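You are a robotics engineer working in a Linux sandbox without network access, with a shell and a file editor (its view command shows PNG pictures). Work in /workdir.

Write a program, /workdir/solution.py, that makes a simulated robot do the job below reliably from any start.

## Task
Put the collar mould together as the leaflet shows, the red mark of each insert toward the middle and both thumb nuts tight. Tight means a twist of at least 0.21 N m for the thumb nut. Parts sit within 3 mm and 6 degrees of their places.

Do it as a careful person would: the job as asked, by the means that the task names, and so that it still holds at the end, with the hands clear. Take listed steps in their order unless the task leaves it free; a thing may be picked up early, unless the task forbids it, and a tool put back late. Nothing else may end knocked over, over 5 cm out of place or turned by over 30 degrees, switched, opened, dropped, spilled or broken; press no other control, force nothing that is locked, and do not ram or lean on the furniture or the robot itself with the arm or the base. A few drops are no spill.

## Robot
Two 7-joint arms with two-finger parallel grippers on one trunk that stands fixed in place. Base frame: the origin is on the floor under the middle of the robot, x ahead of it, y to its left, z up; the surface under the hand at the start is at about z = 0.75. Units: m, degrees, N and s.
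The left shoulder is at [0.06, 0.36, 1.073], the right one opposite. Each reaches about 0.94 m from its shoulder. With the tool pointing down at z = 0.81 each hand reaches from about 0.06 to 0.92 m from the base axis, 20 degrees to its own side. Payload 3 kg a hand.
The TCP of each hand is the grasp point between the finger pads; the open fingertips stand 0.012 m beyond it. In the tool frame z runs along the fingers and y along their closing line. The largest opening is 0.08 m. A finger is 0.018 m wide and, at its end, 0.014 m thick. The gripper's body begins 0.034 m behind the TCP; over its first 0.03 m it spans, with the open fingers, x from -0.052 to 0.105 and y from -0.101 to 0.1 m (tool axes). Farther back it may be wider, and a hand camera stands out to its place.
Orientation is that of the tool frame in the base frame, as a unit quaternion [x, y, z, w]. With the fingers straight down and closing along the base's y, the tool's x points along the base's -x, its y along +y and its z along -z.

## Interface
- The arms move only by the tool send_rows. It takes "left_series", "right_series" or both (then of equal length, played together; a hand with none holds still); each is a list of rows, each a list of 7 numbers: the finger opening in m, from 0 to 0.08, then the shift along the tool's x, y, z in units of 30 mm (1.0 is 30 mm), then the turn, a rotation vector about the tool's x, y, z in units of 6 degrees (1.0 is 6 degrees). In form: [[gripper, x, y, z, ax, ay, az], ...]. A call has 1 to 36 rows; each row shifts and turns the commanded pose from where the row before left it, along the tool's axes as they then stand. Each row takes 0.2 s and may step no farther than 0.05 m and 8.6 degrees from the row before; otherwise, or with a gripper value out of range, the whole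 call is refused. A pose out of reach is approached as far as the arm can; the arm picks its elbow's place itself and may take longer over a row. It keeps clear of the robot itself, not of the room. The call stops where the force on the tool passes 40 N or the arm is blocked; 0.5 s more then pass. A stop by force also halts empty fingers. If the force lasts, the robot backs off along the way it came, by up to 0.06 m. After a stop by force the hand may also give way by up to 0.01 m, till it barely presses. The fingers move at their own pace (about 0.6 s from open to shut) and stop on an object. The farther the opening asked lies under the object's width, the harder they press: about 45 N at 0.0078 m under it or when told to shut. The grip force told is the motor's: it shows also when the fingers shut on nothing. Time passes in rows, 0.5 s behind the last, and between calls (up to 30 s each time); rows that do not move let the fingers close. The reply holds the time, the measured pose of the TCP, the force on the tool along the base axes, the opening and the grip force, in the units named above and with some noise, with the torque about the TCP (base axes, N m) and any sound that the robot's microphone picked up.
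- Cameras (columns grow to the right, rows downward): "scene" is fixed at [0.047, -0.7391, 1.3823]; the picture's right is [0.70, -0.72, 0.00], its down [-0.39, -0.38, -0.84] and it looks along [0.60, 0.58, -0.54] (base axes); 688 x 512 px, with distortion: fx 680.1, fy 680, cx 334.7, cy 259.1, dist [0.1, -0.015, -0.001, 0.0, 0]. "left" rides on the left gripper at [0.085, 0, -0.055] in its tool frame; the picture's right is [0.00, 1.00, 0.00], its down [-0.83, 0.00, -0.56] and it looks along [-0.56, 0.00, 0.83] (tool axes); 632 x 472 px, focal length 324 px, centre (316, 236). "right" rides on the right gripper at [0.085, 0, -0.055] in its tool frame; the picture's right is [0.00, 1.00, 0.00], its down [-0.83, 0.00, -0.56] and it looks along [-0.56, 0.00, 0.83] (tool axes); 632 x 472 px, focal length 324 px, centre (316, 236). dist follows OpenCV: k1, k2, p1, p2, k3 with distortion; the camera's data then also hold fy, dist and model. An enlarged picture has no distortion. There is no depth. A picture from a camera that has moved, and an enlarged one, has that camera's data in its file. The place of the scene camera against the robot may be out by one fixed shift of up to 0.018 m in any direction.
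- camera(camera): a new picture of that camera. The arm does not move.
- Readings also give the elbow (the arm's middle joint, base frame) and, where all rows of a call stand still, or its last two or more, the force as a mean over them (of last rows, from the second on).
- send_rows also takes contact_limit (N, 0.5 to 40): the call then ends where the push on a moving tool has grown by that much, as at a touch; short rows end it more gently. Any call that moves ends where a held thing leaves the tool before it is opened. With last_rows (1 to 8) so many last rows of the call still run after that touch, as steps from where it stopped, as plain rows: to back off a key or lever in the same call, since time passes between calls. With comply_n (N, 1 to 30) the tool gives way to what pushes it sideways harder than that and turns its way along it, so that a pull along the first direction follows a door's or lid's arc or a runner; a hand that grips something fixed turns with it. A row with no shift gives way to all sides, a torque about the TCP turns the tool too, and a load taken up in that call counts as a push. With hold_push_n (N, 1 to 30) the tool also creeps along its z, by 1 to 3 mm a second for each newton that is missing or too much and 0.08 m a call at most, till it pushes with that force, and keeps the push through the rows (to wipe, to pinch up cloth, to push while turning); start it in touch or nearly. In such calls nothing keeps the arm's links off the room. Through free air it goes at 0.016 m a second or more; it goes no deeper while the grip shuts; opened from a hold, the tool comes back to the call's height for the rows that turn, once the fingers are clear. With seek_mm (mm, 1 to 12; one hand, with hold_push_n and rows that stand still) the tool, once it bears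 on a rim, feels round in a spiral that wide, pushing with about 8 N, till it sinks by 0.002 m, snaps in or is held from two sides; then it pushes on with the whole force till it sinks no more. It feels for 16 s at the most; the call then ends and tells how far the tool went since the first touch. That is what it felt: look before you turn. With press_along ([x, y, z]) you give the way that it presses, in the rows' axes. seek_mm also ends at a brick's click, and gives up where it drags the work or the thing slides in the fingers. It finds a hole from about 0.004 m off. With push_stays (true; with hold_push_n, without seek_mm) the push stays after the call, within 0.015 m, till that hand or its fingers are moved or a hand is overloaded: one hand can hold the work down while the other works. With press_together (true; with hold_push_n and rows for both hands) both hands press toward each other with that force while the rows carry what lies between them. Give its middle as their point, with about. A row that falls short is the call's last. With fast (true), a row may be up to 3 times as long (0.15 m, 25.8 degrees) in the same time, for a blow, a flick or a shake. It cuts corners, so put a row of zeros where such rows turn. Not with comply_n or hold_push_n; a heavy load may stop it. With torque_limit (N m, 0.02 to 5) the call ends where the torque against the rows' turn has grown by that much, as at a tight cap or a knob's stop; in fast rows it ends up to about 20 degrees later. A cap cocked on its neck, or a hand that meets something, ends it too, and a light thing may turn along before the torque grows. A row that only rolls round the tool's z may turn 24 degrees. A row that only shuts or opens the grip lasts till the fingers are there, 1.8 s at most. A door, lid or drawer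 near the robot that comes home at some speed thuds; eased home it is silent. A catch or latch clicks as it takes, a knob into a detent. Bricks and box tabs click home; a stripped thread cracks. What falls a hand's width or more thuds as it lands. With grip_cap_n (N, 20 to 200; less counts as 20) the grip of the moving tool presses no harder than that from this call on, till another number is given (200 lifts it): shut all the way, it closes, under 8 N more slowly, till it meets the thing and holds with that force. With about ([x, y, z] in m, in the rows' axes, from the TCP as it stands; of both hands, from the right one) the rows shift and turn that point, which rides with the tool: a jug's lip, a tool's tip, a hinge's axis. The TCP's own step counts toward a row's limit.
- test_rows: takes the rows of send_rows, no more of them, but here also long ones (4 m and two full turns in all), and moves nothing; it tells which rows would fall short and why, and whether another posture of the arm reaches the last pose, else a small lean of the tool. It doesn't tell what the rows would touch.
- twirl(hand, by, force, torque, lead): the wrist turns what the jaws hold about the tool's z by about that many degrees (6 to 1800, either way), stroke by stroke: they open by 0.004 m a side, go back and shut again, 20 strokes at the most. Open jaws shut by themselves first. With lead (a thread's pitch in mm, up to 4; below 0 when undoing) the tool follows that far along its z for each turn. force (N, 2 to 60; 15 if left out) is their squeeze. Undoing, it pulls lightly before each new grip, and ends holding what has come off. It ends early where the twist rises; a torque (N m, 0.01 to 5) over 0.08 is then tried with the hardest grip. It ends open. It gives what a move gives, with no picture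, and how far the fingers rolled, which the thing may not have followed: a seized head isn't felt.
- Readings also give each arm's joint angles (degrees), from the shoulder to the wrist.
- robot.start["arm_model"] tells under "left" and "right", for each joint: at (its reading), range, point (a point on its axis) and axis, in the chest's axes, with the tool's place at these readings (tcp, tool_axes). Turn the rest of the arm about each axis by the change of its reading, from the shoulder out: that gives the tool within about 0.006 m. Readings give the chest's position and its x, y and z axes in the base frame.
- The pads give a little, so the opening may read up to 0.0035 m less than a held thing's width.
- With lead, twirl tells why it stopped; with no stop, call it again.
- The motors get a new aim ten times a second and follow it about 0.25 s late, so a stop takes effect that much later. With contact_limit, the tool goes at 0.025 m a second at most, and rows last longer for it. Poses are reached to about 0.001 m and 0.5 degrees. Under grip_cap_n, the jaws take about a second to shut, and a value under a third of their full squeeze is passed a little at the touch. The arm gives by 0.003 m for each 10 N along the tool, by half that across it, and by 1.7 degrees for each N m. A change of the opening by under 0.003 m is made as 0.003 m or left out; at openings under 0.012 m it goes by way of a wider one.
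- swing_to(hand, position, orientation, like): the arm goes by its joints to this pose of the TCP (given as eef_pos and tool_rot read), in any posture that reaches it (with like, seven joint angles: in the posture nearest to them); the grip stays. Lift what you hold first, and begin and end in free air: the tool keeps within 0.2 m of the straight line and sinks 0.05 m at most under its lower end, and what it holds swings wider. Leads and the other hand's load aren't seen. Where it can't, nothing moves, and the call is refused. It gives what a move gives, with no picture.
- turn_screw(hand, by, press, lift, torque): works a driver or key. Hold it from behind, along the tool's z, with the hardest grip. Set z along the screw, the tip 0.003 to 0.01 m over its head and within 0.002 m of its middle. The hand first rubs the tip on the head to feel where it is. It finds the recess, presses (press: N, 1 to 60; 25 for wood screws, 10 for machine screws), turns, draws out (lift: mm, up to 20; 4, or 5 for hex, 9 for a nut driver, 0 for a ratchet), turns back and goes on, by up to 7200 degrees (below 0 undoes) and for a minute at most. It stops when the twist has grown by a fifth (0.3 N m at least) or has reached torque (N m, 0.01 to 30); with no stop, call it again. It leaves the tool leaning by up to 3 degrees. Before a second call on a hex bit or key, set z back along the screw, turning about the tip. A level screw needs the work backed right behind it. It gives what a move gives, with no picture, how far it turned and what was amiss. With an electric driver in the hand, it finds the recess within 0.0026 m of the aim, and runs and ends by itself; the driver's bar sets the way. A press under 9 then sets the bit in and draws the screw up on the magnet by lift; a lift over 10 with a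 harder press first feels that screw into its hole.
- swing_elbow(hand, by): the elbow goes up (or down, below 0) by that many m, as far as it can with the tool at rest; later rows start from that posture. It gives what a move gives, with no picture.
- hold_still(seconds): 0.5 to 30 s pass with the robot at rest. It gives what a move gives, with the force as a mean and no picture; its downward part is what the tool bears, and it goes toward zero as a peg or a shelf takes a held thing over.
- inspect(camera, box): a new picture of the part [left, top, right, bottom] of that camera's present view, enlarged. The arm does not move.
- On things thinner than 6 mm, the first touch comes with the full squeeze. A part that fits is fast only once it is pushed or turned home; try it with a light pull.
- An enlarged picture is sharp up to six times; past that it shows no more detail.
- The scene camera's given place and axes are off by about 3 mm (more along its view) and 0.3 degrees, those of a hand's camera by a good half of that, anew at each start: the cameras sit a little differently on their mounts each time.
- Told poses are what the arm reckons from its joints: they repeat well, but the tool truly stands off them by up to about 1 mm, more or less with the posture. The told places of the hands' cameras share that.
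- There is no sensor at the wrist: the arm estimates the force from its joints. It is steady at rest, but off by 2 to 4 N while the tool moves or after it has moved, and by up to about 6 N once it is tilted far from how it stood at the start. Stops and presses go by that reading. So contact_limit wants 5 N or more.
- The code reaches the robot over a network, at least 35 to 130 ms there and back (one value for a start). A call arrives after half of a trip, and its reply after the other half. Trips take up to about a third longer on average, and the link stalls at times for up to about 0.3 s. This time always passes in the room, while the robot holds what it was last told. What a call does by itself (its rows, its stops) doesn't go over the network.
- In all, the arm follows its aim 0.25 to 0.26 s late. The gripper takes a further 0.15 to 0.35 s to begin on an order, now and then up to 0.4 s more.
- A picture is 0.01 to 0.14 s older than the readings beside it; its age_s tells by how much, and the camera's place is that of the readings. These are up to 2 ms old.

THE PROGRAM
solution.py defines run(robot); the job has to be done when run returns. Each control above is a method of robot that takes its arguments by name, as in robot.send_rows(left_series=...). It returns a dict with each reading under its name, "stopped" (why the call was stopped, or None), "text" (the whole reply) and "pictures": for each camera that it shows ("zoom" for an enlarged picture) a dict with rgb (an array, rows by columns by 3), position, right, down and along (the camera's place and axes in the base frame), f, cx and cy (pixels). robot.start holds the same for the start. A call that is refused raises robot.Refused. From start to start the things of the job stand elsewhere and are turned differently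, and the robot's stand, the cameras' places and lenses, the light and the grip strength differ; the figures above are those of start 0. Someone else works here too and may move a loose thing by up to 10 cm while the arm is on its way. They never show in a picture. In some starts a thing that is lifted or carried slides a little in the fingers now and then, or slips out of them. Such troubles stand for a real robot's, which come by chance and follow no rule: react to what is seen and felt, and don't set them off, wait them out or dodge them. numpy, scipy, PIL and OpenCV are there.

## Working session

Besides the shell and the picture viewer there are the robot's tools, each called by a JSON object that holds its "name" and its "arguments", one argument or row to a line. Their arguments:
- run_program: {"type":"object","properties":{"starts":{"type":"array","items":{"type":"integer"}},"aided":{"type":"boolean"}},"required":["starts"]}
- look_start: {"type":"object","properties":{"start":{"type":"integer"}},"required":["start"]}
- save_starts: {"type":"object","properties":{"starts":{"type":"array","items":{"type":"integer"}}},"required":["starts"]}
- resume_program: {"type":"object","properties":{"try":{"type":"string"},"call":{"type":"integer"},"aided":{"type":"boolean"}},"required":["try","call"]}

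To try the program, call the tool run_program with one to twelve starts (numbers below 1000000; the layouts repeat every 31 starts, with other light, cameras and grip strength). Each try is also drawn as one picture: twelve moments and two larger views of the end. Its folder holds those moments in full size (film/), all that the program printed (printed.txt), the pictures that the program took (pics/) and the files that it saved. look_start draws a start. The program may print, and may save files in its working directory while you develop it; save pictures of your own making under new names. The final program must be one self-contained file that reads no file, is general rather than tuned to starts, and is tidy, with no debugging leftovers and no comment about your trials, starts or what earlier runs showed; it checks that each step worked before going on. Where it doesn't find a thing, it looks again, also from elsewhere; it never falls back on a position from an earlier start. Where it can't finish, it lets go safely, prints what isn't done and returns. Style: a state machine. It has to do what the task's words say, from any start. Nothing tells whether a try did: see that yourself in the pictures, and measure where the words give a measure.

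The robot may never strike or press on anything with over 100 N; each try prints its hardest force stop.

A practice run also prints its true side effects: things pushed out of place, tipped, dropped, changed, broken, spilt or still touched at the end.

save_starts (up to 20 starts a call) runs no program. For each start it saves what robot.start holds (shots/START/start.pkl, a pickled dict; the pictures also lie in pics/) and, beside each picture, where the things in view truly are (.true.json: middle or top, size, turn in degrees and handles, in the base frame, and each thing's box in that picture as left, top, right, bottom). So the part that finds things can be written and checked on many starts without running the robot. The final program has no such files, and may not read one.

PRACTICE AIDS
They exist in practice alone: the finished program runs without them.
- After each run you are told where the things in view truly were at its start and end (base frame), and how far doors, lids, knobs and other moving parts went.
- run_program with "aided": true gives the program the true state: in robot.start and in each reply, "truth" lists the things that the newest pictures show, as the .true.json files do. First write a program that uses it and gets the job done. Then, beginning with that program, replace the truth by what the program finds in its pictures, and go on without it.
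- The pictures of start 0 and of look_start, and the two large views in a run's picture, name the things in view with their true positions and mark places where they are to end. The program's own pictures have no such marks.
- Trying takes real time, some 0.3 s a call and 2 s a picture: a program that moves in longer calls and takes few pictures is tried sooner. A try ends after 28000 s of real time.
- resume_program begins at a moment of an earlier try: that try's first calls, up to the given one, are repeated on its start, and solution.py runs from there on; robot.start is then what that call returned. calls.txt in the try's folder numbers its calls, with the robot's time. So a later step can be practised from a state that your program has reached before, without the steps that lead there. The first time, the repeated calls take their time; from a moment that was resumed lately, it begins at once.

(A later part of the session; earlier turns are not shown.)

```bash
cd /workdir; cp -r src src_bak6; wc -l src/*; cat src/j_job.py
```

```text
    73 src/a_head.py
   111 src/b_shape.py
   204 src/c_models.py
   215 src/d_view.py
   344 src/e_search.py
    88 src/f_room.py
   387 src/g_plan.py
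   154 src/h_hand.py
   558 src/j_job.py
  2134 total


# ---------------------------------------------------------------- the job

STROKE = 260.0          # of the wrist, when it turns a nut
THREAD = 1.5            # pitch of the studs
NUT_DOWN = 54.0         # height of a nut's foot on the cover plate
NUT_OPENING = 37.5      # of the fingers, when they turn back around a nut
TWIST = 0.3             # N m that a nut has to bear without turning

# For each round of the survey: the shift ahead, the y of the left and of the right hand, and their yaw.
ROUNDS = ((0, 160, -160, 0), (0, 290, -340, 0), (30, 40, -430, 0), (-60, 310, -40, 0), (0, 200, -200, 60))


class Job:
    """The state machine. Each state is a method that returns the next one.

    survey -> hunt -> choose -> approach -> grasp -> carry -> aim -> lower -> release -> check -> choose
    choose -> approach -> grasp -> drag -> survey, if the base has to come within reach
    choose -> take_nut -> run_down -> tighten -> choose, for a nut that stands on its stud
    Any trouble leads to recover and from there to a new survey; the last state is finish.
    """

    def __init__(self, robot):
        self.robot = robot
        self.hands = {side: Hand(robot, side) for side in SHOULDERS}
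        self.seats = leaflet_steps()
        self.things = []            # all that stands on the table
        self.phantoms = []          # parts that a closer look or the fingers did not bear out
        self.shunned = []           # tool poses that did not work
        self.leads = []             # places at which a missing part may lie
        self.lost_at = np.zeros(3)
        self.room = self.pull = None
        self.base_settled = self.outdated = self.mishap = False
        self.hand = self.leg = self.hold = self.target = None
        self.setbacks = self.searches = self.remedies = self.turns = self.tries = 0

    def run(self):
        state = self.survey
        while state:
            try:
                state = state()
            except Exception as trouble:
                print(f"{state.__name__}: {trouble}")
                self.setbacks += 1
                state = self.recover if self.setbacks <= 24 else self.finish

    # what is known

    @property
    def base(self):
        return of_kind(self.things, BASE)[0]

    def open_seats(self):
        return [seat for seat in self.seats if not seat.filled]

    def loose_nut(self):
        return next((seat for seat in of_kind(self.seats, NUT) if seat.filled and not seat.tight), None)

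    def wanted(self, kind):
        return 1 if kind in (BASE, BLOCK, LEAFLET) else len(of_kind(self.open_seats(), kind))

    def missing(self):
        return [kind for kind in KINDS if len(of_kind(self.things, kind)) < self.wanted(kind)]

    def others(self, thing):
        return [other for other in self.things if other is not thing]

    def planner(self):
        return Planner(self.things, self.room, self.shunned)

    def mould_shape(self, without=None):
        shape = Shape().add(BASE.shape, np.eye(4))
        for seat in self.seats:
            if seat.filled and seat is not without:
                shape.add(seat.kind.shape, seat.offset)
        return shape

    def holding(self):
        return self.hold is not None and self.hand.opening > max(self.leg.width * 0.7, self.leg.width - 12)

    # moves that several states share

    def park(self, hand):
        rest = resting_tool(hand.side)
        if np.linalg.norm(hand.pose[:3, 3] - rest[:3, 3]) > 20:
            hand.travel(rest, Relief(self.things))

    def take_turn(self, side):
        """Makes this hand the working one and takes the other out of its way."""
        for hand in self.hands.values():
            if hand.side != side:
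                self.hand = hand
                self.park(hand)
        self.hand = self.hands[side]

    def hover(self, point, again=False):
        """Brings a hand camera above a point or, if again, to another side of it. Tells whether one gets there."""
        stands = list(itertools.product(range(0, 360, 30), (0, 15, -15, 30)))
        tools = np.array([tool_at(point + UP * 85 - (10 + 1.5 * pitch) * heading(yaw), yaw, pitch) for yaw, pitch in stands])
        yaws, pitches = np.transpose(stands)
        turns = np.abs(wrap(yaws - yaw_of(self.hand.pose))) - 75 if again else wrap(yaws - 50 * self.searches) / 3
        relief = Relief(self.things)
        costs = {side: self.planner().standing(side, tools, np.abs(turns) / 25 + np.abs(pitches) / 16, 60, relief)
                 + (3 if again else 0.5) * (hand is not self.hand) for side, hand in self.hands.items()}
        options = sorted((cost, side, index) for side in costs for index, cost in enumerate(costs[side]) if np.isfinite(cost))
        for _, side, index in options[:5]:
            self.take_turn(side)
            self.hand.grip = 60.0
            if self.hand.reaches([at(z=60) @ self.hand.pose, at(z=60) @ tools[index], tools[index]]):
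                self.hand.travel(tools[index], relief)
                return True
        return False

    def reconsider(self, thing):
        """Forgets how a part lies, and returns the state that looks for it at that place."""
        self.things.remove(thing)
        self.leads, self.lost_at, self.outdated = [(thing.kind, thing.middle, None)], thing.middle, True
        return self.hunt

    def let_go(self):
        """Sets down what the working hand still holds, opens it and lifts it clear."""
        hand = self.hand
        if self.holding() and self.leg.thing.kind is not BASE:
            hand.send(hand.rows([at(z=8 - hand.pose[2, 3]) @ hand.pose], 5), contact_limit=8)
        self.hold = None
        if hand and hand.grip == 0:
            hand.set_grip(min(hand.opening + 14, 80))
            hand.lift(45)

    # looks that several states share

    def overview(self, hand, tool, views):
        """Adds a picture from high above to this hand's views. The first ones also tell how its camera sits."""
        hand.grip = 80.0
        hand.travel(tool, Relief(self.things))
        views.append(hand.look())
        if self.room is None:
            start = Hand(self.robot, hand.side)
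            hand.mount = find_mount([View(self.robot.start["pictures"][hand.side], start.pose, start.opening), *views])
            for view in views if hand.mount is not None else ():
                view.remount(hand.mount)

    def sight_mould(self, view, hiding=()):
        """Notes where the base is and returns its pose as this hand sees it."""
        base = self.base
        pose, share = locate([view], base, [*of_kind(self.things, BLOCK), *hiding])
        if share < BASE.doubt + 0.1:
            raise Trouble("the mould base is not where it was")
        base.pose = at(*pose[:2, 3], 0, yaw_of(pose))
        return pose

    def sight_part(self, thing):
        """Notes how a loose part lies and returns its pose as this hand sees it; None if it lies otherwise."""
        kind = thing.kind
        views = self.hand.look_closely(thing.middle + UP * kind.top / 5, 45 if thing.toppled else min(kind.width + 16, 60))
        pose, share = locate(views, thing, self.others(thing))
        if share < (0.36 if thing.sure else 0.66):
            return None
        if kind is INSERT and not thing.toppled:
            pose, plain = toward_mark(views, pose)
            if plain < 0.1:
                self.shunned.append((self.hand.side, self.leg.grasp))
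                raise Trouble("the red mark of the insert cannot be made out")
        thing.pose = settled(kind, pose)
        return pose

    def examine(self, seat):
        """Notes whether a seat is filled, or a part stands askew on it. Returns that part's pose; None if there is none."""
        kind, seat.filled = seat.kind, False
        self.base.shape = self.mould_shape()
        expected = Thing(kind, self.base.pose @ seat.offset, kind.shape)
        views = self.hand.look_closely(expected.place + UP * kind.top, min(kind.width, 44) / 2 + 18)
        mould = self.sight_mould(views[0], [expected])
        lowest = at(*seat.offset[:2, 3], NUT_DOWN) if kind is NUT else seat.offset
        shape = among(kind.shape, mould @ lowest, [Thing(BASE, mould, self.base.shape)])
        raised = shifted_best(views[-1:], shape, [mould @ lowest], np.arange(0, 14, 0.5)[:, None] * UP)
        fits = [fit(views, shape, pose, (1, 1, 3, 2, 2, 3 if kind.period else 0), 3) for pose in (mould @ seat.offset, raised)]
        pose, share = fits[int(fits[1][1] > fits[0][1] + 0.04)]
        if share < 0.52:
            return None
        pose = toward_mark(views, pose)[0] if kind is INSERT else pose
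        miss = inverse(mould @ lowest) @ pose
        if span(miss[:3, 3], UP) > 2.5 or miss[2, 3] > (12 if kind is NUT else 2.5) or max(tilt_of(miss), abs(yaw_of(miss))) > 5:
            self.things.append(Thing(kind, self.base.pose @ lowest @ miss, kind.shape))
            return pose
        seat.filled, seat.offset = True, at(z=max(0, miss[2, 3]) * (kind is NUT)) @ lowest
        self.base.shape = self.mould_shape()
        return pose

    # states that look for things

    def survey(self):
        """Looks at the whole table, from more and more places until all that is needed is found."""
        views, earlier = {side: [] for side in self.hands}, self.things
        x = 500 if self.room is None else min(self.room[0, 0] + 100, 680)
        if self.hand:
            self.park(self.hand)
        for number, (ahead, *sideways, yaw) in enumerate(ROUNDS):
            for (side, hand), y in zip(self.hands.items(), sideways):
                pitch = -8 if earlier or number else -20
                self.overview(hand, tool_at([max(x + ahead, 430), y, 325], -yaw * np.sign(y), pitch), views[side])
            search = Search(sum(views.values(), []))
            for kind in KINDS if number else KINDS[:1]:
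                shape = self.mould_shape() if kind is BASE else kind.shape
                poses = [thing.pose for thing in of_kind(earlier, kind) if not thing.toppled]
                if kind is CORE_PIN and not unmoved(BLOCK, earlier, search.things):
                    poses += search.free_holes()
                search.find(kind, self.wanted(kind), shape, poses, self.phantoms)
                if kind is BASE and search.things:
                    search.keep_to_table()
            if not of_kind(search.things, BASE):
                x = 500 + 70 * number
                continue
            x = min(search.things[0].place[0] - 40, 720)
            if number:
                unseen = [kind for kind in (BLOCK, LEAFLET) if not of_kind(search.things, kind)]
                self.things = search.things + [thing for thing in earlier if thing.kind in unseen]
                if not self.missing() or (earlier and number > 1 and not self.searches):
                    break
        if not of_kind(search.things, BASE):
            print("the mould base is not to be found")
            return self.finish
        if self.room is None:
            points = np.vstack([apply(thing.pose, rim_of(thing.kind)) for thing in self.things if thing.kind is not LEAFLET])
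            self.room = np.array([points.min(0), points.max(0)])[:, :2]
        due = [seat for seat in self.open_seats() if seat.kind is self.open_seats()[0].kind]
        self.leads = [(seat.kind, apply(self.base.pose @ seat.offset, seat.kind.middle), seat)
                      for seat in due if self.mishap or seat.kind in self.missing()]
        for kind in (kind for kind in self.missing() if kind.hold):
            self.leads += self.leads_for(kind, search, earlier)[:None if of_kind(due, kind) else 4]
        self.pull, self.base_settled, self.outdated, self.mishap = None, self.remedies > 0, False, False
        return self.hunt

    def leads_for(self, kind, search, earlier):
        """Where to look for a missing part, the likeliest first: where it lay, shows or fell, and around the mould."""
        fall = np.array([*self.lost_at[:2], Relief(self.things).height(self.lost_at, 0).clip(0, 42) + 6])
        found = leads(search, self.things, kind) + [(0.25, fall)] * bool(self.lost_at.any())
        found += [(1, thing.middle) for thing in of_kind(earlier, kind) if thing.toppled]
        found += [(0.25, apply(pose, kind.middle)) for pose in search.free_holes() if kind is CORE_PIN]
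        found += [(0.15, apply(self.base.pose, (x, y, 25 if y else 40))) for x in range(-110, 111, 55) for y in (-55, 0, 55)]
        points = []
        for _, point in sorted(found, key=lambda lead: -lead[0] - 0.25 * np.exp(-span(lead[1], fall) / 100)):
            points += [point] * all(span(point, other) > 10 for other in points)
        return [(kind, point, None) for point in points]

    def hunt(self):
        """Looks closely, from two sides, at the next of the likely places for a missing part."""
        self.leads = [(kind, point, seat) for kind, point, seat in self.leads if seat or kind in self.missing()]
        if not self.leads:
            return self.survey if self.outdated else self.choose
        kind, point, seat = self.leads.pop(0)
        if not self.hover(point):
            return self.hunt
        if seat:
            self.examine(seat)
            return self.hunt
        views = self.hand.look_closely(point, 55)
        views += (self.hand.look_closely(point, 55) if self.hover(point, again=True) else views)[::-1]
        pose = locate_part(views, kind, point, self.things)
        if pose is not None:
            thing = Thing(kind, settled(kind, pose), kind.shape, sure=True)
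            if sum(span(thing.middle, phantom.middle) < 8 for phantom in of_kind(self.phantoms, kind)) < 2:
                self.things.append(thing)
                self.outdated = False
        return self.hunt

    def choose(self):
        """Settles on the next carry, in the leaflet's order."""
        self.turns += 1
        seats, planner = self.open_seats(), self.planner()
        if self.turns > 120:
            return self.finish
        if self.loose_nut():
            return self.take_nut
        if not seats:
            return self.finish
        if not self.base_settled and all(seat.kind is INSERT for seat in self.seats if seat.filled):
            self.pull, self.base_settled = planner.best_pull(seats), True
        legs = planner.toward_pull(self.pull, seats) if self.pull else []
        if not legs:
            self.pull, legs = None, planner.toward_seat(seats[0])
        if not legs and self.remedies < 8:
            self.pull, legs = planner.making_room(seats)
            self.remedies += bool(legs)
        if not legs:
            print(f"no {seats[0].kind.name} is found where a hand can take it")
            self.searches, self.phantoms = self.searches + 1, []
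            return self.survey if self.searches <= 4 else self.finish
        leg = self.leg = legs[0]
        leg.thing.pose, self.tries = leg.start, 0
        self.take_turn(leg.side)
        ends = leg.grasp, leg.goal @ inverse(leg.start) @ leg.grasp
        for count, end in enumerate(ends, 1):
            if not self.hand.reaches([at(z=lift) @ tool for tool in ends[:count] for lift in (50, 0, 50)]):
                self.shunned.append((leg.side, end))
                return self.choose
        return self.approach

    # states that move a part

    def approach(self):
        """Brings the open hand above the thing and looks where exactly it is."""
        hand, leg, thing = self.hand, self.leg, self.leg.thing
        hand.grip = opening_for(thing.kind, leg.width)
        hand.travel(at(z=45 + 60 * max(0, -leg.grasp[2, 0])) @ leg.grasp, Relief(self.things))
        before = thing.middle
        pose = self.sight_mould(hand.look()) if thing.kind is BASE else self.sight_part(thing)
        if pose is None:
            print(f"the {thing.kind.name} is not where it was")
            self.phantoms.append(thing)
            return self.reconsider(thing)
        change = thing.pose @ inverse(leg.start)
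        if np.linalg.norm(thing.middle - before) > 8 or np.linalg.norm(turn_vector(change[:3, :3])) > 10:
            return self.choose
        leg.grasp = at(z=apply(pose, thing.kind.middle)[2] - thing.middle[2]) @ change @ leg.grasp
        self.hold = None
        return self.grasp if leg.width else self.shove

    def shove(self):
        """Draws a part that the fingers cannot get around into the open, under their shut tips."""
        hand, leg = self.hand, self.leg
        hand.grip = 0.0
        hand.move(at(z=20) @ leg.grasp, step=10)
        if hand.send(hand.rows([at(z=-8) @ leg.grasp], 5), contact_limit=8):
            end = leg.goal @ inverse(leg.start) @ hand.pose
            hand.send([hand.row()] * 4 + hand.rows([end], 3), hold_push_n=16, press_along=list(-hand.pose[2, :3]))
        hand.lift(45)
        self.lost_at = leg.goal[:3, 3]
        return self.survey

    def grasp(self):
        """Goes down around the thing and shuts the fingers."""
        hand, leg, thing = self.hand, self.leg, self.leg.thing
        kind, tool = thing.kind, leg.grasp
        above = min(kind.width + 8, 40) if thing.toppled else max(kind.top + 18 - kind.hold, 14)
        hand.move(at(z=hand.pose[2, 3] - tool[2, 3]) @ tool, at(z=above) @ tool, step=20)
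        hand.send(hand.rows([tool], 5), contact_limit=9)
        if np.linalg.norm(hand.pose[:3, 3] - tool[:3, 3]) > 3.5:
            self.shunned.append((hand.side, tool))
            raise Trouble(f"the fingers do not get around the {kind.name}")
        hand.set_grip(0.0)
        self.hold = inverse(tool) @ thing.pose
        if not self.holding() or hand.opening > leg.width + (8 if kind is INSERT or thing.toppled else 2.5):
            self.hold = None
            self.phantoms += [thing] * (kind is not BASE)
            self.shunned.append((hand.side, tool))
            raise Trouble(f"the fingers did not take the {kind.name}")
        return self.drag if kind is BASE else self.carry

    def drag(self):
        """Pulls the base over the table."""
        hand = self.hand
        way = [pose @ inverse(self.pull.way[0]) @ hand.pose for pose in self.pull.way[1:]]
        if not hand.send(hand.rows(way, 8, 2.5)):
            hand.ease(way[-1])
        return self.release

    def carry(self):
        """Takes the part to a point above its goal from which the camera sees that goal."""
        leg, kind = self.leg, self.leg.thing.kind
        tool = leg.goal @ inverse(self.hold)
        if kind is PLATE and leg.seat:
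            tool = at(*-65 * tool[:3, 1] * np.sign(tool[:3, 1] @ (tool[:3, 3] - SHOULDERS[leg.side]))) @ tool
        load = apply(self.hold, np.vstack([rim_of(kind), rim_of(kind) / 3]))
        self.hand.travel(at(z=100 * max(0, -tool[2, 0])) @ tool, Relief(self.others(leg.thing)), load)
        self.target = leg.goal
        return self.aim if tilt_of(leg.goal) < 25 else self.lower

    def aim(self):
        """Measures how the part sits in the fingers and where its place is."""
        hand, leg, kind, seat = self.hand, self.leg, self.leg.thing.kind, self.leg.seat
        held = hand.pose @ self.hold
        low, top = seat.entry if seat else held[2, 3], apply(held, UP * kind.top)
        views = hand.look_closely((top + [*leg.goal[:2, 3], low]) / 2, 0.4 * (top[2] - low) + min(kind.width, 44) / 2 + 8)
        if not self.holding():
            raise Trouble(f"the {kind.name} has slipped from the fingers")
        hold = locate_held(views, kind, self.hold)
        if hold is not None:
            self.hold = hold
        if not seat:
            return self.lower
        if hold is None:
            raise Trouble(f"the {kind.name} cannot be made out in the fingers")
        held, before = Thing(kind, hand.pose @ hold, kind.shape), self.base.pose
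        inside = inverse(before) @ leg.goal
        mould = self.sight_mould(views[0], [held])
        if kind is PLATE and span(mould[:3, 3], before[:3, 3]) < 2.5:
            mould = at(*(mould + before)[:3, 3] / 2, yaw_of(mould + before))
        if seat.host:
            pose = mould @ seat.host.offset
            shape = among(seat.host.kind.shape, pose, [held, Thing(BASE, mould, self.mould_shape(seat.host))])
            mould = fit(views, shape, pose, (1, 1, 0.2, 0, 0, 0.3), 1.5)[0] @ inverse(seat.host.offset)
        leg.goal = self.base.pose @ inside
        self.target = at(*(mould @ inside)[:3, 3], yaw_of(mould @ inside))
        return self.lower

    def lower(self):
        """Lets the part down until it rests, feeling for the hole if it stops above it."""
        hand, leg, kind = self.hand, self.leg, self.leg.thing.kind
        aside = 1.2 * heading(137 * self.tries) * (self.tries > 1)
        tool = at(*aside) @ self.target @ inverse(self.hold)
        rim = leg.seat.entry if leg.seat else Relief(self.others(leg.thing)).height(leg.goal[:3, 3], 0)
        entry = max(0, rim - leg.goal[2, 3])

        def height():
            return hand.pose[2, 3] - tool[2, 3]

        if span(hand.pose[:3, 3], tool[:3, 3]) > 15:
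            hand.move(at(z=max(0, entry + 15 - height())) @ hand.pose, at(z=entry + 15) @ tool, step=20)
        hand.move(at(z=entry + 10) @ tool, step=15)
        hand.move(at(z=entry + 4) @ tool, step=12)
        entered = True
        if kind is PLATE and leg.seat:
            hand.send(hand.rows([at(z=entry - 6) @ tool], 3), contact_limit=7)
            hold = locate_held([hand.look()], kind, self.hold)
            entered = height() < entry - 3 and hold is not None and tilt_of(inverse(hold) @ self.hold) < 1.5
        if entered:
            hand.send(hand.rows([at(z=-4) @ tool], 4), contact_limit=8)
        for attempt in range(4 if entered and entry > 2 else 0):
            before, feeling = height(), {"seek_mm": 1.5 if kind is PLATE else 3} if attempt else {}
            if before < 2.2 or not self.holding():
                break
            hand.send([hand.row()] * 7, hold_push_n=10, press_along=list(-hand.pose[2, :3]), **feeling)
            if feeling and height() > before - 1:
                break
        if not self.holding():
            raise Trouble(f"the {kind.name} has slipped from the fingers")
        if height() < (2.2 if entry > 2 else 8):
            return self.release
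        self.tries += 1
        if self.tries > (7 if leg.seat else 2):
            raise Trouble(f"the {kind.name} does not go down")
        hand.lift(entry + 20 - height(), 8)
        return self.carry

    def release(self):
        """Opens the fingers and lifts them clear."""
        hand, leg = self.hand, self.leg
        hand.set_grip(opening_for(leg.thing.kind, leg.width))
        self.hold, self.lost_at, leg.thing.pose = None, leg.goal[:3, 3], leg.goal
        hand.lift(45 + 60 * max(0, -hand.pose[2, 0]))
        if leg.seat:
            return self.check
        if leg.back or leg.thing.kind is BASE:
            return self.survey
        return self.reconsider(leg.thing) if tilt_of(leg.start) > 25 else self.choose

    def check(self):
        """Looks whether the part sits in its place."""
        seat = self.leg.seat
        self.things.remove(self.leg.thing)
        if self.examine(seat) is None:
            raise Trouble(f"the {seat.kind.name} does not show in its place")
        print(f"the {seat.kind.name} is", "in its place" if seat.filled else "askew")
        self.phantoms, self.searches, self.remedies = [], 0, 0
        return self.choose

    # states that screw a nut down

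    def stroke(self, angle, step, **options):
        """Takes a new grip on the nut and turns it on. Returns how far the wrist turned, and whether the twist stopped it."""
        hand, yaw = self.hand, self.hand.wound(self.target)
        if abs(hand.wound(hand.pose) - yaw) > 1.5:
            hand.grip = NUT_OPENING
            rows = [hand.row()] + hand.roll(hand.wound(hand.pose) - yaw)
            hand.grip = 0.0
            hand.send(rows + [hand.row()])
        if abs(hand.opening - NUT.width) > 3:
            raise Trouble("the fingers do not hold the nut")
        sink = np.clip(hand.pose[2, 3] - self.target[2, 3], 0, THREAD * angle / 360)
        stopped = hand.send([hand.row((0, 0, sink))] + hand.roll(angle, step), **options)
        if stopped and "torque" not in stopped:
            raise Trouble(f"the nut cannot be turned: {stopped}")
        return yaw - hand.wound(hand.pose), bool(stopped)

    def take_nut(self):
        """Takes hold of the nut that stands on its stud, with the wrist wound back for a full stroke."""
        seat = self.loose_nut()
        place = self.lost_at = (self.base.pose @ seat.offset)[:3, 3]
        costs = {side: min(strain(side, tool_at(place, wrist_middle(side, place))), span(place, SHOULDERS[side]))
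                 + 0.3 * (side != self.hand.side) for side in self.hands}
        self.take_turn(min(costs, key=costs.get))
        hand, yaw = self.hand, wrist_middle(self.hand.side, place) + STROKE / 2
        hand.grip = NUT_OPENING + 5
        hand.travel(tool_at(place + UP * (NUT.hold + 40), yaw), Relief(self.things))
        pose = self.examine(seat)
        if not seat.filled:
            raise Trouble("the nut is not on its stud")
        tool = tool_at(pose[:3, 3] + UP * NUT.hold, yaw)
        hand.move(at(z=16) @ tool, step=15)
        hand.move(tool, step=5, contact_limit=9)
        hand.set_grip(0.0)
        self.target = at(z=NUT_DOWN - 1 - seat.offset[2, 3]) @ tool
        return self.run_down

    def run_down(self):
        """Spins the nut down its stud, stroke by stroke, until it meets the plate."""
        left = (self.loose_nut().offset[2, 3] - NUT_DOWN) / THREAD * 360 + 200
        left -= self.stroke(STROKE, 23.9, torque_limit=0.35, hold_push_n=4)[0]
        for _ in range(14):
            angle, stopped = self.stroke(STROKE, 23.9, torque_limit=0.35)
            left -= angle
            if left < (500 if stopped else 0) or angle < 60:
                break
        return self.tighten

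    def tighten(self):
        """Turns the nut slowly until it has twice withstood the twist, and looks whether it is down."""
        hand, seat, borne = self.hand, self.loose_nut(), 0
        for _ in range(12):
            angle, stopped = self.stroke(100, 6, torque_limit=TWIST)
            borne += stopped and angle < 30
            if borne == 2:
                self.stroke(50, 4, torque_limit=1.5 * TWIST)
                break
        hand.set_grip(NUT_OPENING + 5)
        hand.lift(45)
        seat.offset = at(*seat.offset[:2, 3], NUT_DOWN)
        self.examine(seat)
        if not seat.filled or seat.offset[2, 3] > NUT_DOWN + 2 or borne < 2:
            raise Trouble("the nut is not tight")
        seat.tight = True
        print("the thumb nut is tight")
        return self.choose

    # states for when things go wrong, and the last one

    def recover(self):
        """Puts back what the hand holds, or else frees it, so that the table can be looked at anew."""
        leg, self.mishap = self.leg, True
        if self.hold is not None:
            self.hand.pause(1)
            self.lost_at = self.hand.pose[:3, 3]
            if not self.holding() and leg.thing.kind is not BASE:
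                self.things = self.others(leg.thing)
        if self.holding() and leg.thing.kind is not BASE and not leg.back:
            self.shunned.append((leg.side, leg.goal @ inverse(self.hold)))
            self.leg, self.tries = replace(leg, goal=leg.thing.pose, seat=None, back=True), 0
            return self.carry
        self.let_go()
        return self.survey

    def finish(self):
        """Takes the hands out of the way and tells what is not done."""
        for step in (self.let_go, *(partial(self.park, hand) for hand in self.hands.values())):
            try:
                step()
            except (Trouble, self.robot.Refused) as trouble:
                print(f"finish: {trouble}")
        left = [f"placing a {seat.kind.name}" for seat in self.open_seats()]
        left += ["tightening a thumb nut" for seat in of_kind(self.seats, NUT) if not seat.tight]
        print("not done: " + ", ".join(left) if left else "the mould is together and both nuts are tight")
        return None


def run(robot):
    Job(robot).run()
```

```bash
cd /workdir; cat src/g_plan.py
```

```text
# ---------------------------------------------------------------- planning

GYRATION = 110.0        # radius at which the table's friction acts on the base
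STEEPEST = 52.0         # pitch of the tool
WALL = 480.0            # y up to which there is room beside the table's left end, at the least
PIN_DROP = 7.0          # by which a pin that is held aslant is left to slide into its hole
SPINS = np.array([at(yaw=yaw) for yaw in range(0, 360, 15)])


@dataclass
class Leg:
    """One carry: a hand takes a thing that lies at start and brings it to a goal."""
    cost: float
    side: str
    thing: Thing
    start: np.ndarray
    grasp: np.ndarray
    goal: np.ndarray
    width: float            # between the fingers; 0 if the thing is only drawn along under their tips
    seat: Seat = None
    back: bool = False      # the thing only returns to where it was taken


@dataclass
class Pull:
    """A move of the base, which is too heavy to lift: where on its axis it is held, and the poses that it passes."""
    handle: float
    way: np.ndarray
    width: float            # between the fingers


def best_first(legs):
    return sorted((leg for leg in legs if np.isfinite(leg.cost)), key=lambda leg: leg.cost)


def opening_for(kind, width):
    return width + {PLATE: 19, INSERT: 16}.get(kind, 12)


def relay_cost(kind):
    return {CORE_PIN: 14, PLATE: 9, GUIDE_PIN: 5}.get(kind, 3.5)


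@lru_cache(None)
def grasps(kind):
    """Tool poses in the frame of an upright thing, by yaw and by pitch, and what each one costs."""
    yaws = np.arange(0, 360, {PLATE: 180, BASE: 90}.get(kind, 15))
    pitches = PITCHES[:{PLATE: 5, BASE: 7}.get(kind)]
    tools = []
    for yaw, pitch in itertools.product(yaws, pitches):
        short = heading(yaw) * np.sign(pitch) * kind.width / 4 * (abs(pitch) > 35)
        raised = min(abs(pitch) / 8, 3) if kind in (PLATE, BASE) else 0
        tools.append(tool_at(UP * (kind.hold - 2 + raised) - short, yaw, pitch) @ at(z=-2))
    skew = np.abs(wrap(yaws, 60)) / 8 * (kind is INSERT)
    return np.reshape(tools, (len(yaws), len(pitches), 4, 4)), skew[:, None] + np.abs(pitches) / 16


def overhang(tool, direction):
    """How far the fingertips reach from the grasp point against a direction."""
    return 9 * abs(tool[:3, 0] @ direction) - FINGERTIP * (tool[:3, 2] @ direction)


def clear_grasps(kind, pose, options, relief, margin):
    """Grasps raised till the fingertips are clear, as far as the pads then still meet the part's axis."""
    axis = apply(pose, np.linspace(kind.sunk + 1, kind.top - 1, 12)[:, None] * UP)
    for tool, cost in options:
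        width = width_at(kind, inverse(pose) @ tool)
        tips = hand_outline(round(opening_for(kind, width)))[0]
        tool = at(z=max(0, relief.lift(tool[None], tips, margin)[0] + 1)) @ tool
        x, _, z = apply(inverse(tool), axis).T
        if ((np.abs(x) < 8.5) & (np.abs(z - 2) < 7.5)).any():
            yield tool, width, cost


def slanting_grasps(kind, pose):
    """Tool poses that take a toppled part across its axis so that it can be turned upright, and what each costs."""
    capsized, axis = tilt_of(pose) > 155, pose[:3, 2]
    yaws = bearing(pose) + np.arange(0, 360, 60 if capsized else 180)
    for yaw, pitch in itertools.product(yaws, (-50, 27) if capsized else (-50, -44, -37, -29, -20, 10, 20, 29, 40)):
        tool = tool_at(pose[:3, 3], yaw, pitch)
        along = kind.top if capsized else kind.sunk + 1 + overhang(tool, axis)
        yield at(*along * axis) @ tool, 0


def shifting_grasps(kind, pose):
    """Tool poses that take a toppled part from above, also where it lies against something, and what each costs."""
    lying, capsized = abs(tilt_of(pose) - 90) < 12, tilt_of(pose) > 155
    yaws = range(0, 360, 30 if capsized else 90 if lying else 180)
    stations = (0, 7, 14) if kind in PINS else (0, kind.top / 4)
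    for yaw, pitch, station, aside in itertools.product(yaws, (0, 12, -12, 29, -29), stations, (0, 7, -7)):
        by_ends = lying and yaw % 180 > 0
        point = apply(pose, kind.middle + UP * station) + aside * heading(bearing(pose) + yaw)
        if not (by_ends and station):
            yield tool_at(point, bearing(pose) + yaw, pitch), by_ends + abs(pitch) / 16 + abs(aside) / 7 + station / 14


def width_at(kind, hold):
    """The width of a part between the fingers; hold is the tool's pose in the part's frame."""
    return np.ptp(kind.shape.corners() @ hold[:3, 1])


@lru_cache(None)
def rim_of(kind):
    """Points on the outline of a thing, at its foot and at its top."""
    outline = kind.face if kind.period else ring(kind.width / 2, sides=8)
    outline = rectangle(426, 195) + [0, 97] if kind is LEAFLET else outline
    return Shape().loop(outline, 0, 16).loop(outline, kind.top, 16).points


def gap_between(a, b):
    rims = (apply(thing.pose, rim_of(thing.kind))[:, :2] for thing in (a, b))
    return cdist(*rims).min()


class Planner:
    """Chooses hands, grasps and places among the things as they are known now."""

    def __init__(self, things, room, shunned=(), ignored=()):
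        self.things, self.room, self.shunned, self.ignored = things, room, shunned, ignored
        self.base = of_kind(things, BASE)[0]

    def without(self, thing):
        return Relief([other for other in self.things if other is not thing and other not in self.ignored])

    def standing(self, side, tools, costs, opening, relief, margin=1):
        """These costs, and on top what it costs this hand to stand at each tool pose."""
        costs = costs + strain(side, tools)
        for tool in (tool for hand, tool in self.shunned if hand == side):
            near = np.linalg.norm(tools[..., :3, 3] - tool[:3, 3], axis=-1) < 20
            costs += 6 * near * (np.linalg.norm(tools[..., :3, :3] - tool[:3, :3], axis=(-1, -2)) < 0.42)
        leftmost = (tools[..., 1, :3] @ hand_outline(0)[1].T).max(-1) + tools[..., 1, 3]
        costs[leftmost > max(WALL, self.room[1, 1] + 115)] = np.inf
        reached = np.isfinite(costs)
        costs[reached] += relief.crowding(tools[reached], opening, margin)
        return costs

    def grasp_costs(self, side, kind, pose, relief, seated=False):
        """What it costs this hand to stand at each grasp of an upright thing at that pose."""
        tools, costs = grasps(kind)
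        if seated and kind is INSERT:
            costs = np.where(np.arange(len(costs))[:, None] % 12, np.inf, costs)
        return self.standing(side, pose @ tools, costs, opening_for(kind, kind.width), relief)

    def legs(self, thing, start, goal, relief, seat=None):
        """All single carries from an upright pose to a goal. Only an insert's mark fixes the goal's yaw."""
        kind, legs = thing.kind, []
        for side in SHOULDERS:
            here = self.grasp_costs(side, kind, start, relief)
            if not np.isfinite(here).any():
                continue
            there = self.grasp_costs(side, kind, goal, relief, seat is not None)
            count = len(here)
            for shift in (0,) if kind is INSERT else range(count):
                spun = goal @ at(yaw=shift * 360 / count)
                costs = here + np.roll(there, -shift, 0) + abs(wrap(yaw_of(spun) - yaw_of(start))) / 400
                best = np.unravel_index(costs.argmin(), costs.shape)
                legs.append(Leg(costs[best], side, thing, start, start @ grasps(kind)[0][best], spun, kind.width, seat))
        return best_first(legs)

    def spots(self, thing, relief, toward, avoid=None):
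        """Free places on the table for a thing, those on its way first."""
        (near, right), (far, left) = self.room
        places = np.array([(x, y, 0.0) for x in np.arange(near, far, 15) for y in np.arange(right, left, 20)])
        detour = np.linalg.norm(places - thing.place, axis=1) + 1.2 * np.linalg.norm(places - toward, axis=1)
        places, poses = places[np.argsort(detour)], []
        for yaw in {INSERT: range(0, 360, 45), PLATE: range(0, 180, 30)}.get(thing.kind, (0,)):
            points = places[:, None] + apply(at(yaw=yaw), np.vstack([rim_of(thing.kind), rim_of(thing.kind) / 3]))
            free = ((points[..., :2] >= self.room[0]) & (points[..., :2] <= self.room[1])).all((1, 2))
            for heights in (relief, avoid or relief):
                free &= heights.height(points, 8).max(1) == 0
            poses += [(index, yaw) for index in np.flatnonzero(free)]
        return [at(*places[index], yaw) for index, yaw in sorted(poses)]

    def relay(self, thing, seat, base_pose, future, avoid=None):
        """Carries to a free place from which one more carry takes the thing to its seat."""
        relief, target, legs = self.without(thing), base_pose @ seat.offset, []
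        if not any(np.isfinite(self.grasp_costs(side, thing.kind, thing.pose, relief)).any() for side in SHOULDERS):
            return legs
        for spot in self.spots(thing, relief, target[:3, 3], avoid):
            onward = self.legs(thing, spot, target, future, seat)[:1]
            for leg in self.legs(thing, thing.pose, spot, relief)[:1] if onward else ():
                leg.cost += onward[0].cost + relay_cost(thing.kind) + len(legs) / 60
                legs.append(leg)
            if len(legs) >= 60:
                break
        return legs

    def goals_for(self, thing, hold, seat, spots):
        """Where a toppled part can go from a slanting grasp: groups of poses, each with its fee and its seat."""
        kind, capsized, groups = thing.kind, tilt_of(thing.pose) > 155, []
        if not capsized and kind is not INSERT:
            groups.append((self.base.pose @ seat.offset @ at(z=PIN_DROP * (kind in PINS)) @ SPINS, 0, seat))
        for lean in (-103, 103) if capsized else {0, kind.lean, -kind.lean}:
            rest = at(z=2 * capsized) @ grounded(kind, turn(hold[:3, 1] * lean))
            groups.append((spots @ rest, relay_cost(kind) + abs(lean) / 20, None))
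        return [group for group in groups if tilt_of(group[0][0] @ hold) > 180 - STEEPEST]

    def righting(self, thing, seat):
        """The carries that bring a toppled part to its seat, onto its foot or to where it can be turned upright."""
        kind, relief, legs = thing.kind, self.without(thing), []
        spots = self.spots(thing, relief, (self.base.pose @ seat.offset)[:3, 3])
        spots = (np.array(spots[::len(spots) // 50 + 1])[:, None] @ SPINS[::2]).reshape(-1, 4, 4)
        flips = (np.eye(4), END_FOR_END) if kind in PINS else (np.eye(4),)

        def uprightings(pose, around):
            for start, side in itertools.product(pose @ flips, SHOULDERS):
                for grasp, width, _ in clear_grasps(kind, start, slanting_grasps(kind, start), around, 1):
                    hold = inverse(start) @ grasp
                    for goals, fee, goal_seat in self.goals_for(thing, hold, seat, spots):
                        fees = fee + np.linspace(0, 1, len(goals))
                        costs = self.standing(side, goals @ hold, fees, opening_for(kind, width), relief)
                        yield Leg(costs.min(), side, thing, start, grasp, goals[costs.argmin()], width, goal_seat)

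        for leg in uprightings(thing.pose, relief):
            leg.cost += self.standing(leg.side, leg.grasp[None], 0, opening_for(kind, leg.width), relief)[0]
            legs.append(leg)
        rest = at_rest(kind, min(kind.tilts[1:], key=lambda tilt: abs(tilt - tilt_of(thing.pose))))
        afterwards = np.full(len(spots), 15.0 if span(thing.middle, self.base.place) < 140 else np.inf)
        for leg in best_first(uprightings(rest, Relief([]))):
            costs = self.standing(leg.side, spots @ leg.grasp, leg.cost, opening_for(kind, leg.width) + 16, relief)
            afterwards = np.minimum(afterwards, costs)
        for flip, side in itertools.product(flips, SHOULDERS):
            start = thing.pose @ flip
            goals = spots @ grounded(kind, turn(-UP * bearing(thing.pose)) @ start[:3, :3])
            for grasp, width, cost in clear_grasps(kind, start, shifting_grasps(kind, start), relief, 0):
                opening = opening_for(kind, width)
                here = self.standing(side, grasp[None], cost + 5, opening, relief, 0)[0]
                costs = self.standing(side, goals @ inverse(start) @ grasp, here + afterwards, opening, relief)
                legs.append(Leg(costs.min(), side, thing, start, grasp, goals[costs.argmin()], width))
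        return legs

    def toward_seat(self, seat):
        """The carries that bring a part to this seat or nearer to it, the best first. One on the mould goes first."""
        legs, parts, mould = [], of_kind(self.things, seat.kind), Relief([self.base])
        for thing in [part for part in parts if mould.height(part.middle, 3)] or parts:
            if thing.toppled and thing.kind is not PLATE:
                legs += self.righting(thing, seat)
                continue
            relief = self.without(thing)
            direct = self.legs(thing, thing.pose, self.base.pose @ seat.offset, relief, seat)
            easy = direct and direct[0].cost < 4
            legs += direct + ([] if easy else self.relay(thing, seat, self.base.pose, relief))
        return best_first(legs)

    def shoves(self, kind):
        """The ways to draw a part of this kind into the open under the shut fingertips, the best first."""
        legs, (yaws, pitches) = [], np.transpose(list(itertools.product(range(0, 360, 20), (0, 15, 29))))
        tips = np.array([tool_at((0, 0, 0), yaw, pitch) @ at(-7 * (pitch > 0), 0, -FINGERTIP) for yaw, pitch in zip(yaws, pitches)])
        for thing, angle, side in itertools.product(of_kind(self.things, kind), range(0, 360, 30), SHOULDERS):
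            relief, shift = self.without(thing), 40 * heading(angle)
            points, end = apply(thing.pose, thing.shape.points), (thing.middle + shift)[:2]
            cost = sum((relief.height(points + share * shift, 8) > points[:, 2].min()).mean() for share in (0.3, 0.6, 1))
            cost = 10 * cost + span(end, np.clip(end, *self.room)) / 3
            tools = at(*thing.middle[:2], Relief([thing]).height(thing.middle, 1)) @ tips
            costs = sum(self.standing(side, at(*way, 3) @ tools, cost + pitches / 12, 0, relief) for way in ((0, 0), shift[:2]))
            legs.append(Leg(costs.min(), side, thing, thing.pose, tools[costs.argmin()], at(*shift) @ thing.pose, 0))
        return best_first(legs)

    def pulls(self, handle):
        """For many straight pulls at a handle on its axis, the poses that the base passes as it trails behind."""
        start, shares, ways = self.base.pose @ at(handle), np.linspace(0, 1, 7), []
        for shift in grid(210, 15):
            lag = wrap(yaw_of(start) + 180 * (handle < 0) - np.degrees(np.arctan2(shift[1], shift[0])))
            fading = np.exp(-shares * np.linalg.norm(shift) * abs(handle) / (STUD ** 2 + GYRATION ** 2))
            turns = 2 * np.degrees(np.arctan(np.tan(np.radians(lag / 2)) * fading)) - lag
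            if not handle or abs(lag) < 110:
                ways.append([at(*share * shift) @ start @ at(yaw=yaw) @ at(-handle) for share, yaw in zip(shares, turns)])
        return np.array(ways)

    def blocking(self, ways):
        """The other things and, for each way of the base, which of them stand in it."""
        others = [thing for thing in self.things if thing is not self.base]
        ways = np.linalg.inv(ways)
        blocked = np.zeros((len(ways), len(others)), bool)
        for column, thing in enumerate(others):
            points = apply(thing.pose, rim_of(thing.kind))
            local = ways[..., :2, :3] @ points.T + ways[..., :2, 3:]
            gaps = (np.abs(local) - [[120], [48]]).max(-2).min(-1)
            blocked[:, column] = gaps.min(1) < np.minimum(11, gaps[:, 0] - 1)
        return others, blocked

    def filling(self, kind, seats, goals):
        """What it costs to fill these seats of one kind, for each pose of the base."""
        tools, costs = (table[:, :5] for table in grasps(kind))
        alone, parts = Relief([self.base]), of_kind(self.things, kind)
        seats = seats[:len(parts)]
        picks = np.array([[self.grasp_costs(side, kind, part.pose, self.without(part)) for side in SHOULDERS] for part in parts])
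        table = np.zeros((len(seats), len(parts), len(goals)))
        for row, seat in enumerate(seats):
            there = (self.base.pose @ seat.offset @ tools).reshape(-1, 4, 4)
            crowding = alone.crowding(there, opening_for(kind, kind.width))
            own = costs + crowding.reshape(costs.shape)
            if kind is INSERT:
                own[np.arange(len(own)) % 12 > 0] = np.inf
            places = np.stack([own + strain(side, goals[:, None, None] @ (seat.offset @ tools)) for side in SHOULDERS], 1)
            for column, pick in enumerate(picks):
                paired = pick[..., :5] + (places if kind is INSERT else places.min(2, keepdims=True))
                relayed = min(pick.min(), 20) + places.min((1, 2, 3)) + relay_cost(kind)
                table[row, column] = np.minimum(np.minimum(paired.min((1, 2, 3)), relayed), 60)
            if kind is NUT:
                table[row] += np.minimum(2 * places[..., 0].min((1, 2)), 60)
        orders = itertools.permutations(range(len(parts)), len(seats))
        return np.min([table[np.arange(len(seats)), list(order)].sum(0) for order in orders], 0)

    def base_grasps(self, handle, width):
        """Tool poses at a handle, in the base's frame, and for each hand what it costs to take hold there."""
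        tools, costs = at(handle) @ grasps(BASE)[0].reshape(-1, 4, 4), grasps(BASE)[1].ravel()
        opening, relief = opening_for(BASE, width), Relief(self.things)
        return tools, {side: self.standing(side, self.base.pose @ tools, costs, opening, relief) for side in SHOULDERS}

    def base_costs(self, seats, handle, width, ways):
        """What each pull costs, together with the work that it leaves the hands."""
        goals = ways[:, -1]
        tools, taking = self.base_grasps(handle, width)
        costs = np.min([(taking[side] + strain(side, goals[:, None] @ tools)).min(1) for side in SHOULDERS], 0)
        distance = np.linalg.norm((goals - self.base.pose) @ [handle, 0, 0, 1], axis=1)
        costs = np.where(distance > 1, costs / 2 + distance / 80 + 2 + (handle != 0), 0)
        others, blocked = self.blocking(ways)
        fees = [relay_cost(thing.kind) if thing.kind in (INSERT, NUT, BUSH, GUIDE_PIN) and not thing.toppled else np.inf
                for thing in others]
        costs += np.where(blocked, fees, 0).sum(1)
        corners = goals[:, :2, :3] @ lifted(BASE.face, 0).T + goals[:, :2, 3:]
        costs[((corners < self.room[0, :, None] - 3) | (corners > self.room[1, :, None] + 3)).any((1, 2))] = np.inf
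        free = np.isfinite(costs)
        for kind in {seat.kind for seat in seats} & {thing.kind for thing in others} if free.any() else ():
            costs[free] += self.filling(kind, [seat for seat in seats if seat.kind is kind], goals[free])
        for leaflet, seat in itertools.product(of_kind(self.things, LEAFLET), seats):
            x, y, _ = apply(inverse(leaflet.pose), (goals @ seat.offset)[:, :3, 3]).T
            gap = np.hypot(np.maximum(np.abs(x) - 213, 0), np.maximum(-y, 0))
            costs += np.where(gap < 54, 30, np.maximum(70 - gap, 0) / 40)
        return costs

    def best_pull(self, seats, away_from=()):
        """The pull that brings the base to where the hands can fill these seats; None if it stands well."""
        options, width = [], BASE.width if of_kind(seats, PLATE) else PLATE.width
        for handle in (0, -STUD, STUD):
            ways = self.pulls(handle)
            costs = self.base_costs(seats, handle, width, ways)
            for thing in away_from:
                outside = np.abs(np.linalg.inv(ways[:, -1]) @ [*thing.middle, 1])[:, :2] - (120, 48)
                costs += np.maximum(90 - np.linalg.norm(np.maximum(outside, 0), axis=1), 0) / 4
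            options.append((costs.min(), Pull(handle, ways[costs.argmin()], width)))
        cost, pull = min(options, key=lambda option: option[0])
        return pull if np.isfinite(cost) and not np.allclose(pull.way[0], pull.way[-1]) else None

    def toward_pull(self, pull, seats):
        """The carries that clear the base's way or, once that is clear, the pull itself."""
        others, blocked = self.blocking(pull.way[None])
        start, goal, legs = self.base.pose, pull.way[-1], []
        if blocked.any():
            way = [Thing(BASE, pose, self.base.shape) for pose in pull.way]
            return self.clearing(others[blocked[0].argmax()], seats, way[-1], way)
        tools, taking = self.base_grasps(pull.handle, pull.width)
        for side in SHOULDERS:
            costs = self.standing(side, goal @ tools, taking[side], opening_for(BASE, pull.width), Relief(others))
            legs.append(Leg(costs.min(), side, self.base, start, start @ tools[costs.argmin()], goal, pull.width))
        return best_first(legs)

    def clearing(self, thing, seats, base, avoid):
        """The carries that take an upright part away from some things, so that it can go into this base later."""
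        future = Relief([base if other is self.base else other for other in self.things if other is not thing])
        return best_first(leg for seat in of_kind(seats, thing.kind) if not thing.toppled
                          for leg in self.relay(thing, seat, base.pose, future, Relief(avoid)))

    def outlook(self, seat):
        """What the best next move toward a seat costs; a shove counts as dearer than a carry."""
        legs = self.toward_seat(seat)
        return legs[0].cost if legs else min((leg.cost + 30 for leg in self.shoves(seat.kind)), default=np.inf)

    def making_room(self, seats):
        """A pull or None, and the moves that let the fingers get at a part for the first seat, the best first."""
        mould, worthwhile = Relief([self.base]), self.outlook(seats[0]) - 5
        for part in of_kind(self.things, seats[0].kind):
            near = [thing for thing in self.things if thing is not part and thing.kind.hold and not thing.toppled
                    and gap_between(thing, part) < 90 and not (thing is self.base and mould.height(part.middle, 0))]
            near.sort(key=lambda thing: gap_between(thing, part) + 5 * relay_cost(thing.kind))
            around = Thing(part.kind, at(*part.middle[:2]), Shape().prism(ring(85 + part.kind.face.max()), 0, 1))
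            for group in [[thing] for thing in near[:4]] + [near] * (len(near) > 1):
                helps = Planner(self.things, self.room, self.shunned, group).outlook(seats[0]) < worthwhile
                for thing in group if helps else ():
                    pull = self.best_pull(seats, [part]) if thing is self.base else None
                    legs = self.toward_pull(pull, seats) if pull else self.clearing(thing, seats, self.base, [around])
                    if legs:
                        return pull, legs
        return None, self.shoves(seats[0].kind)
```

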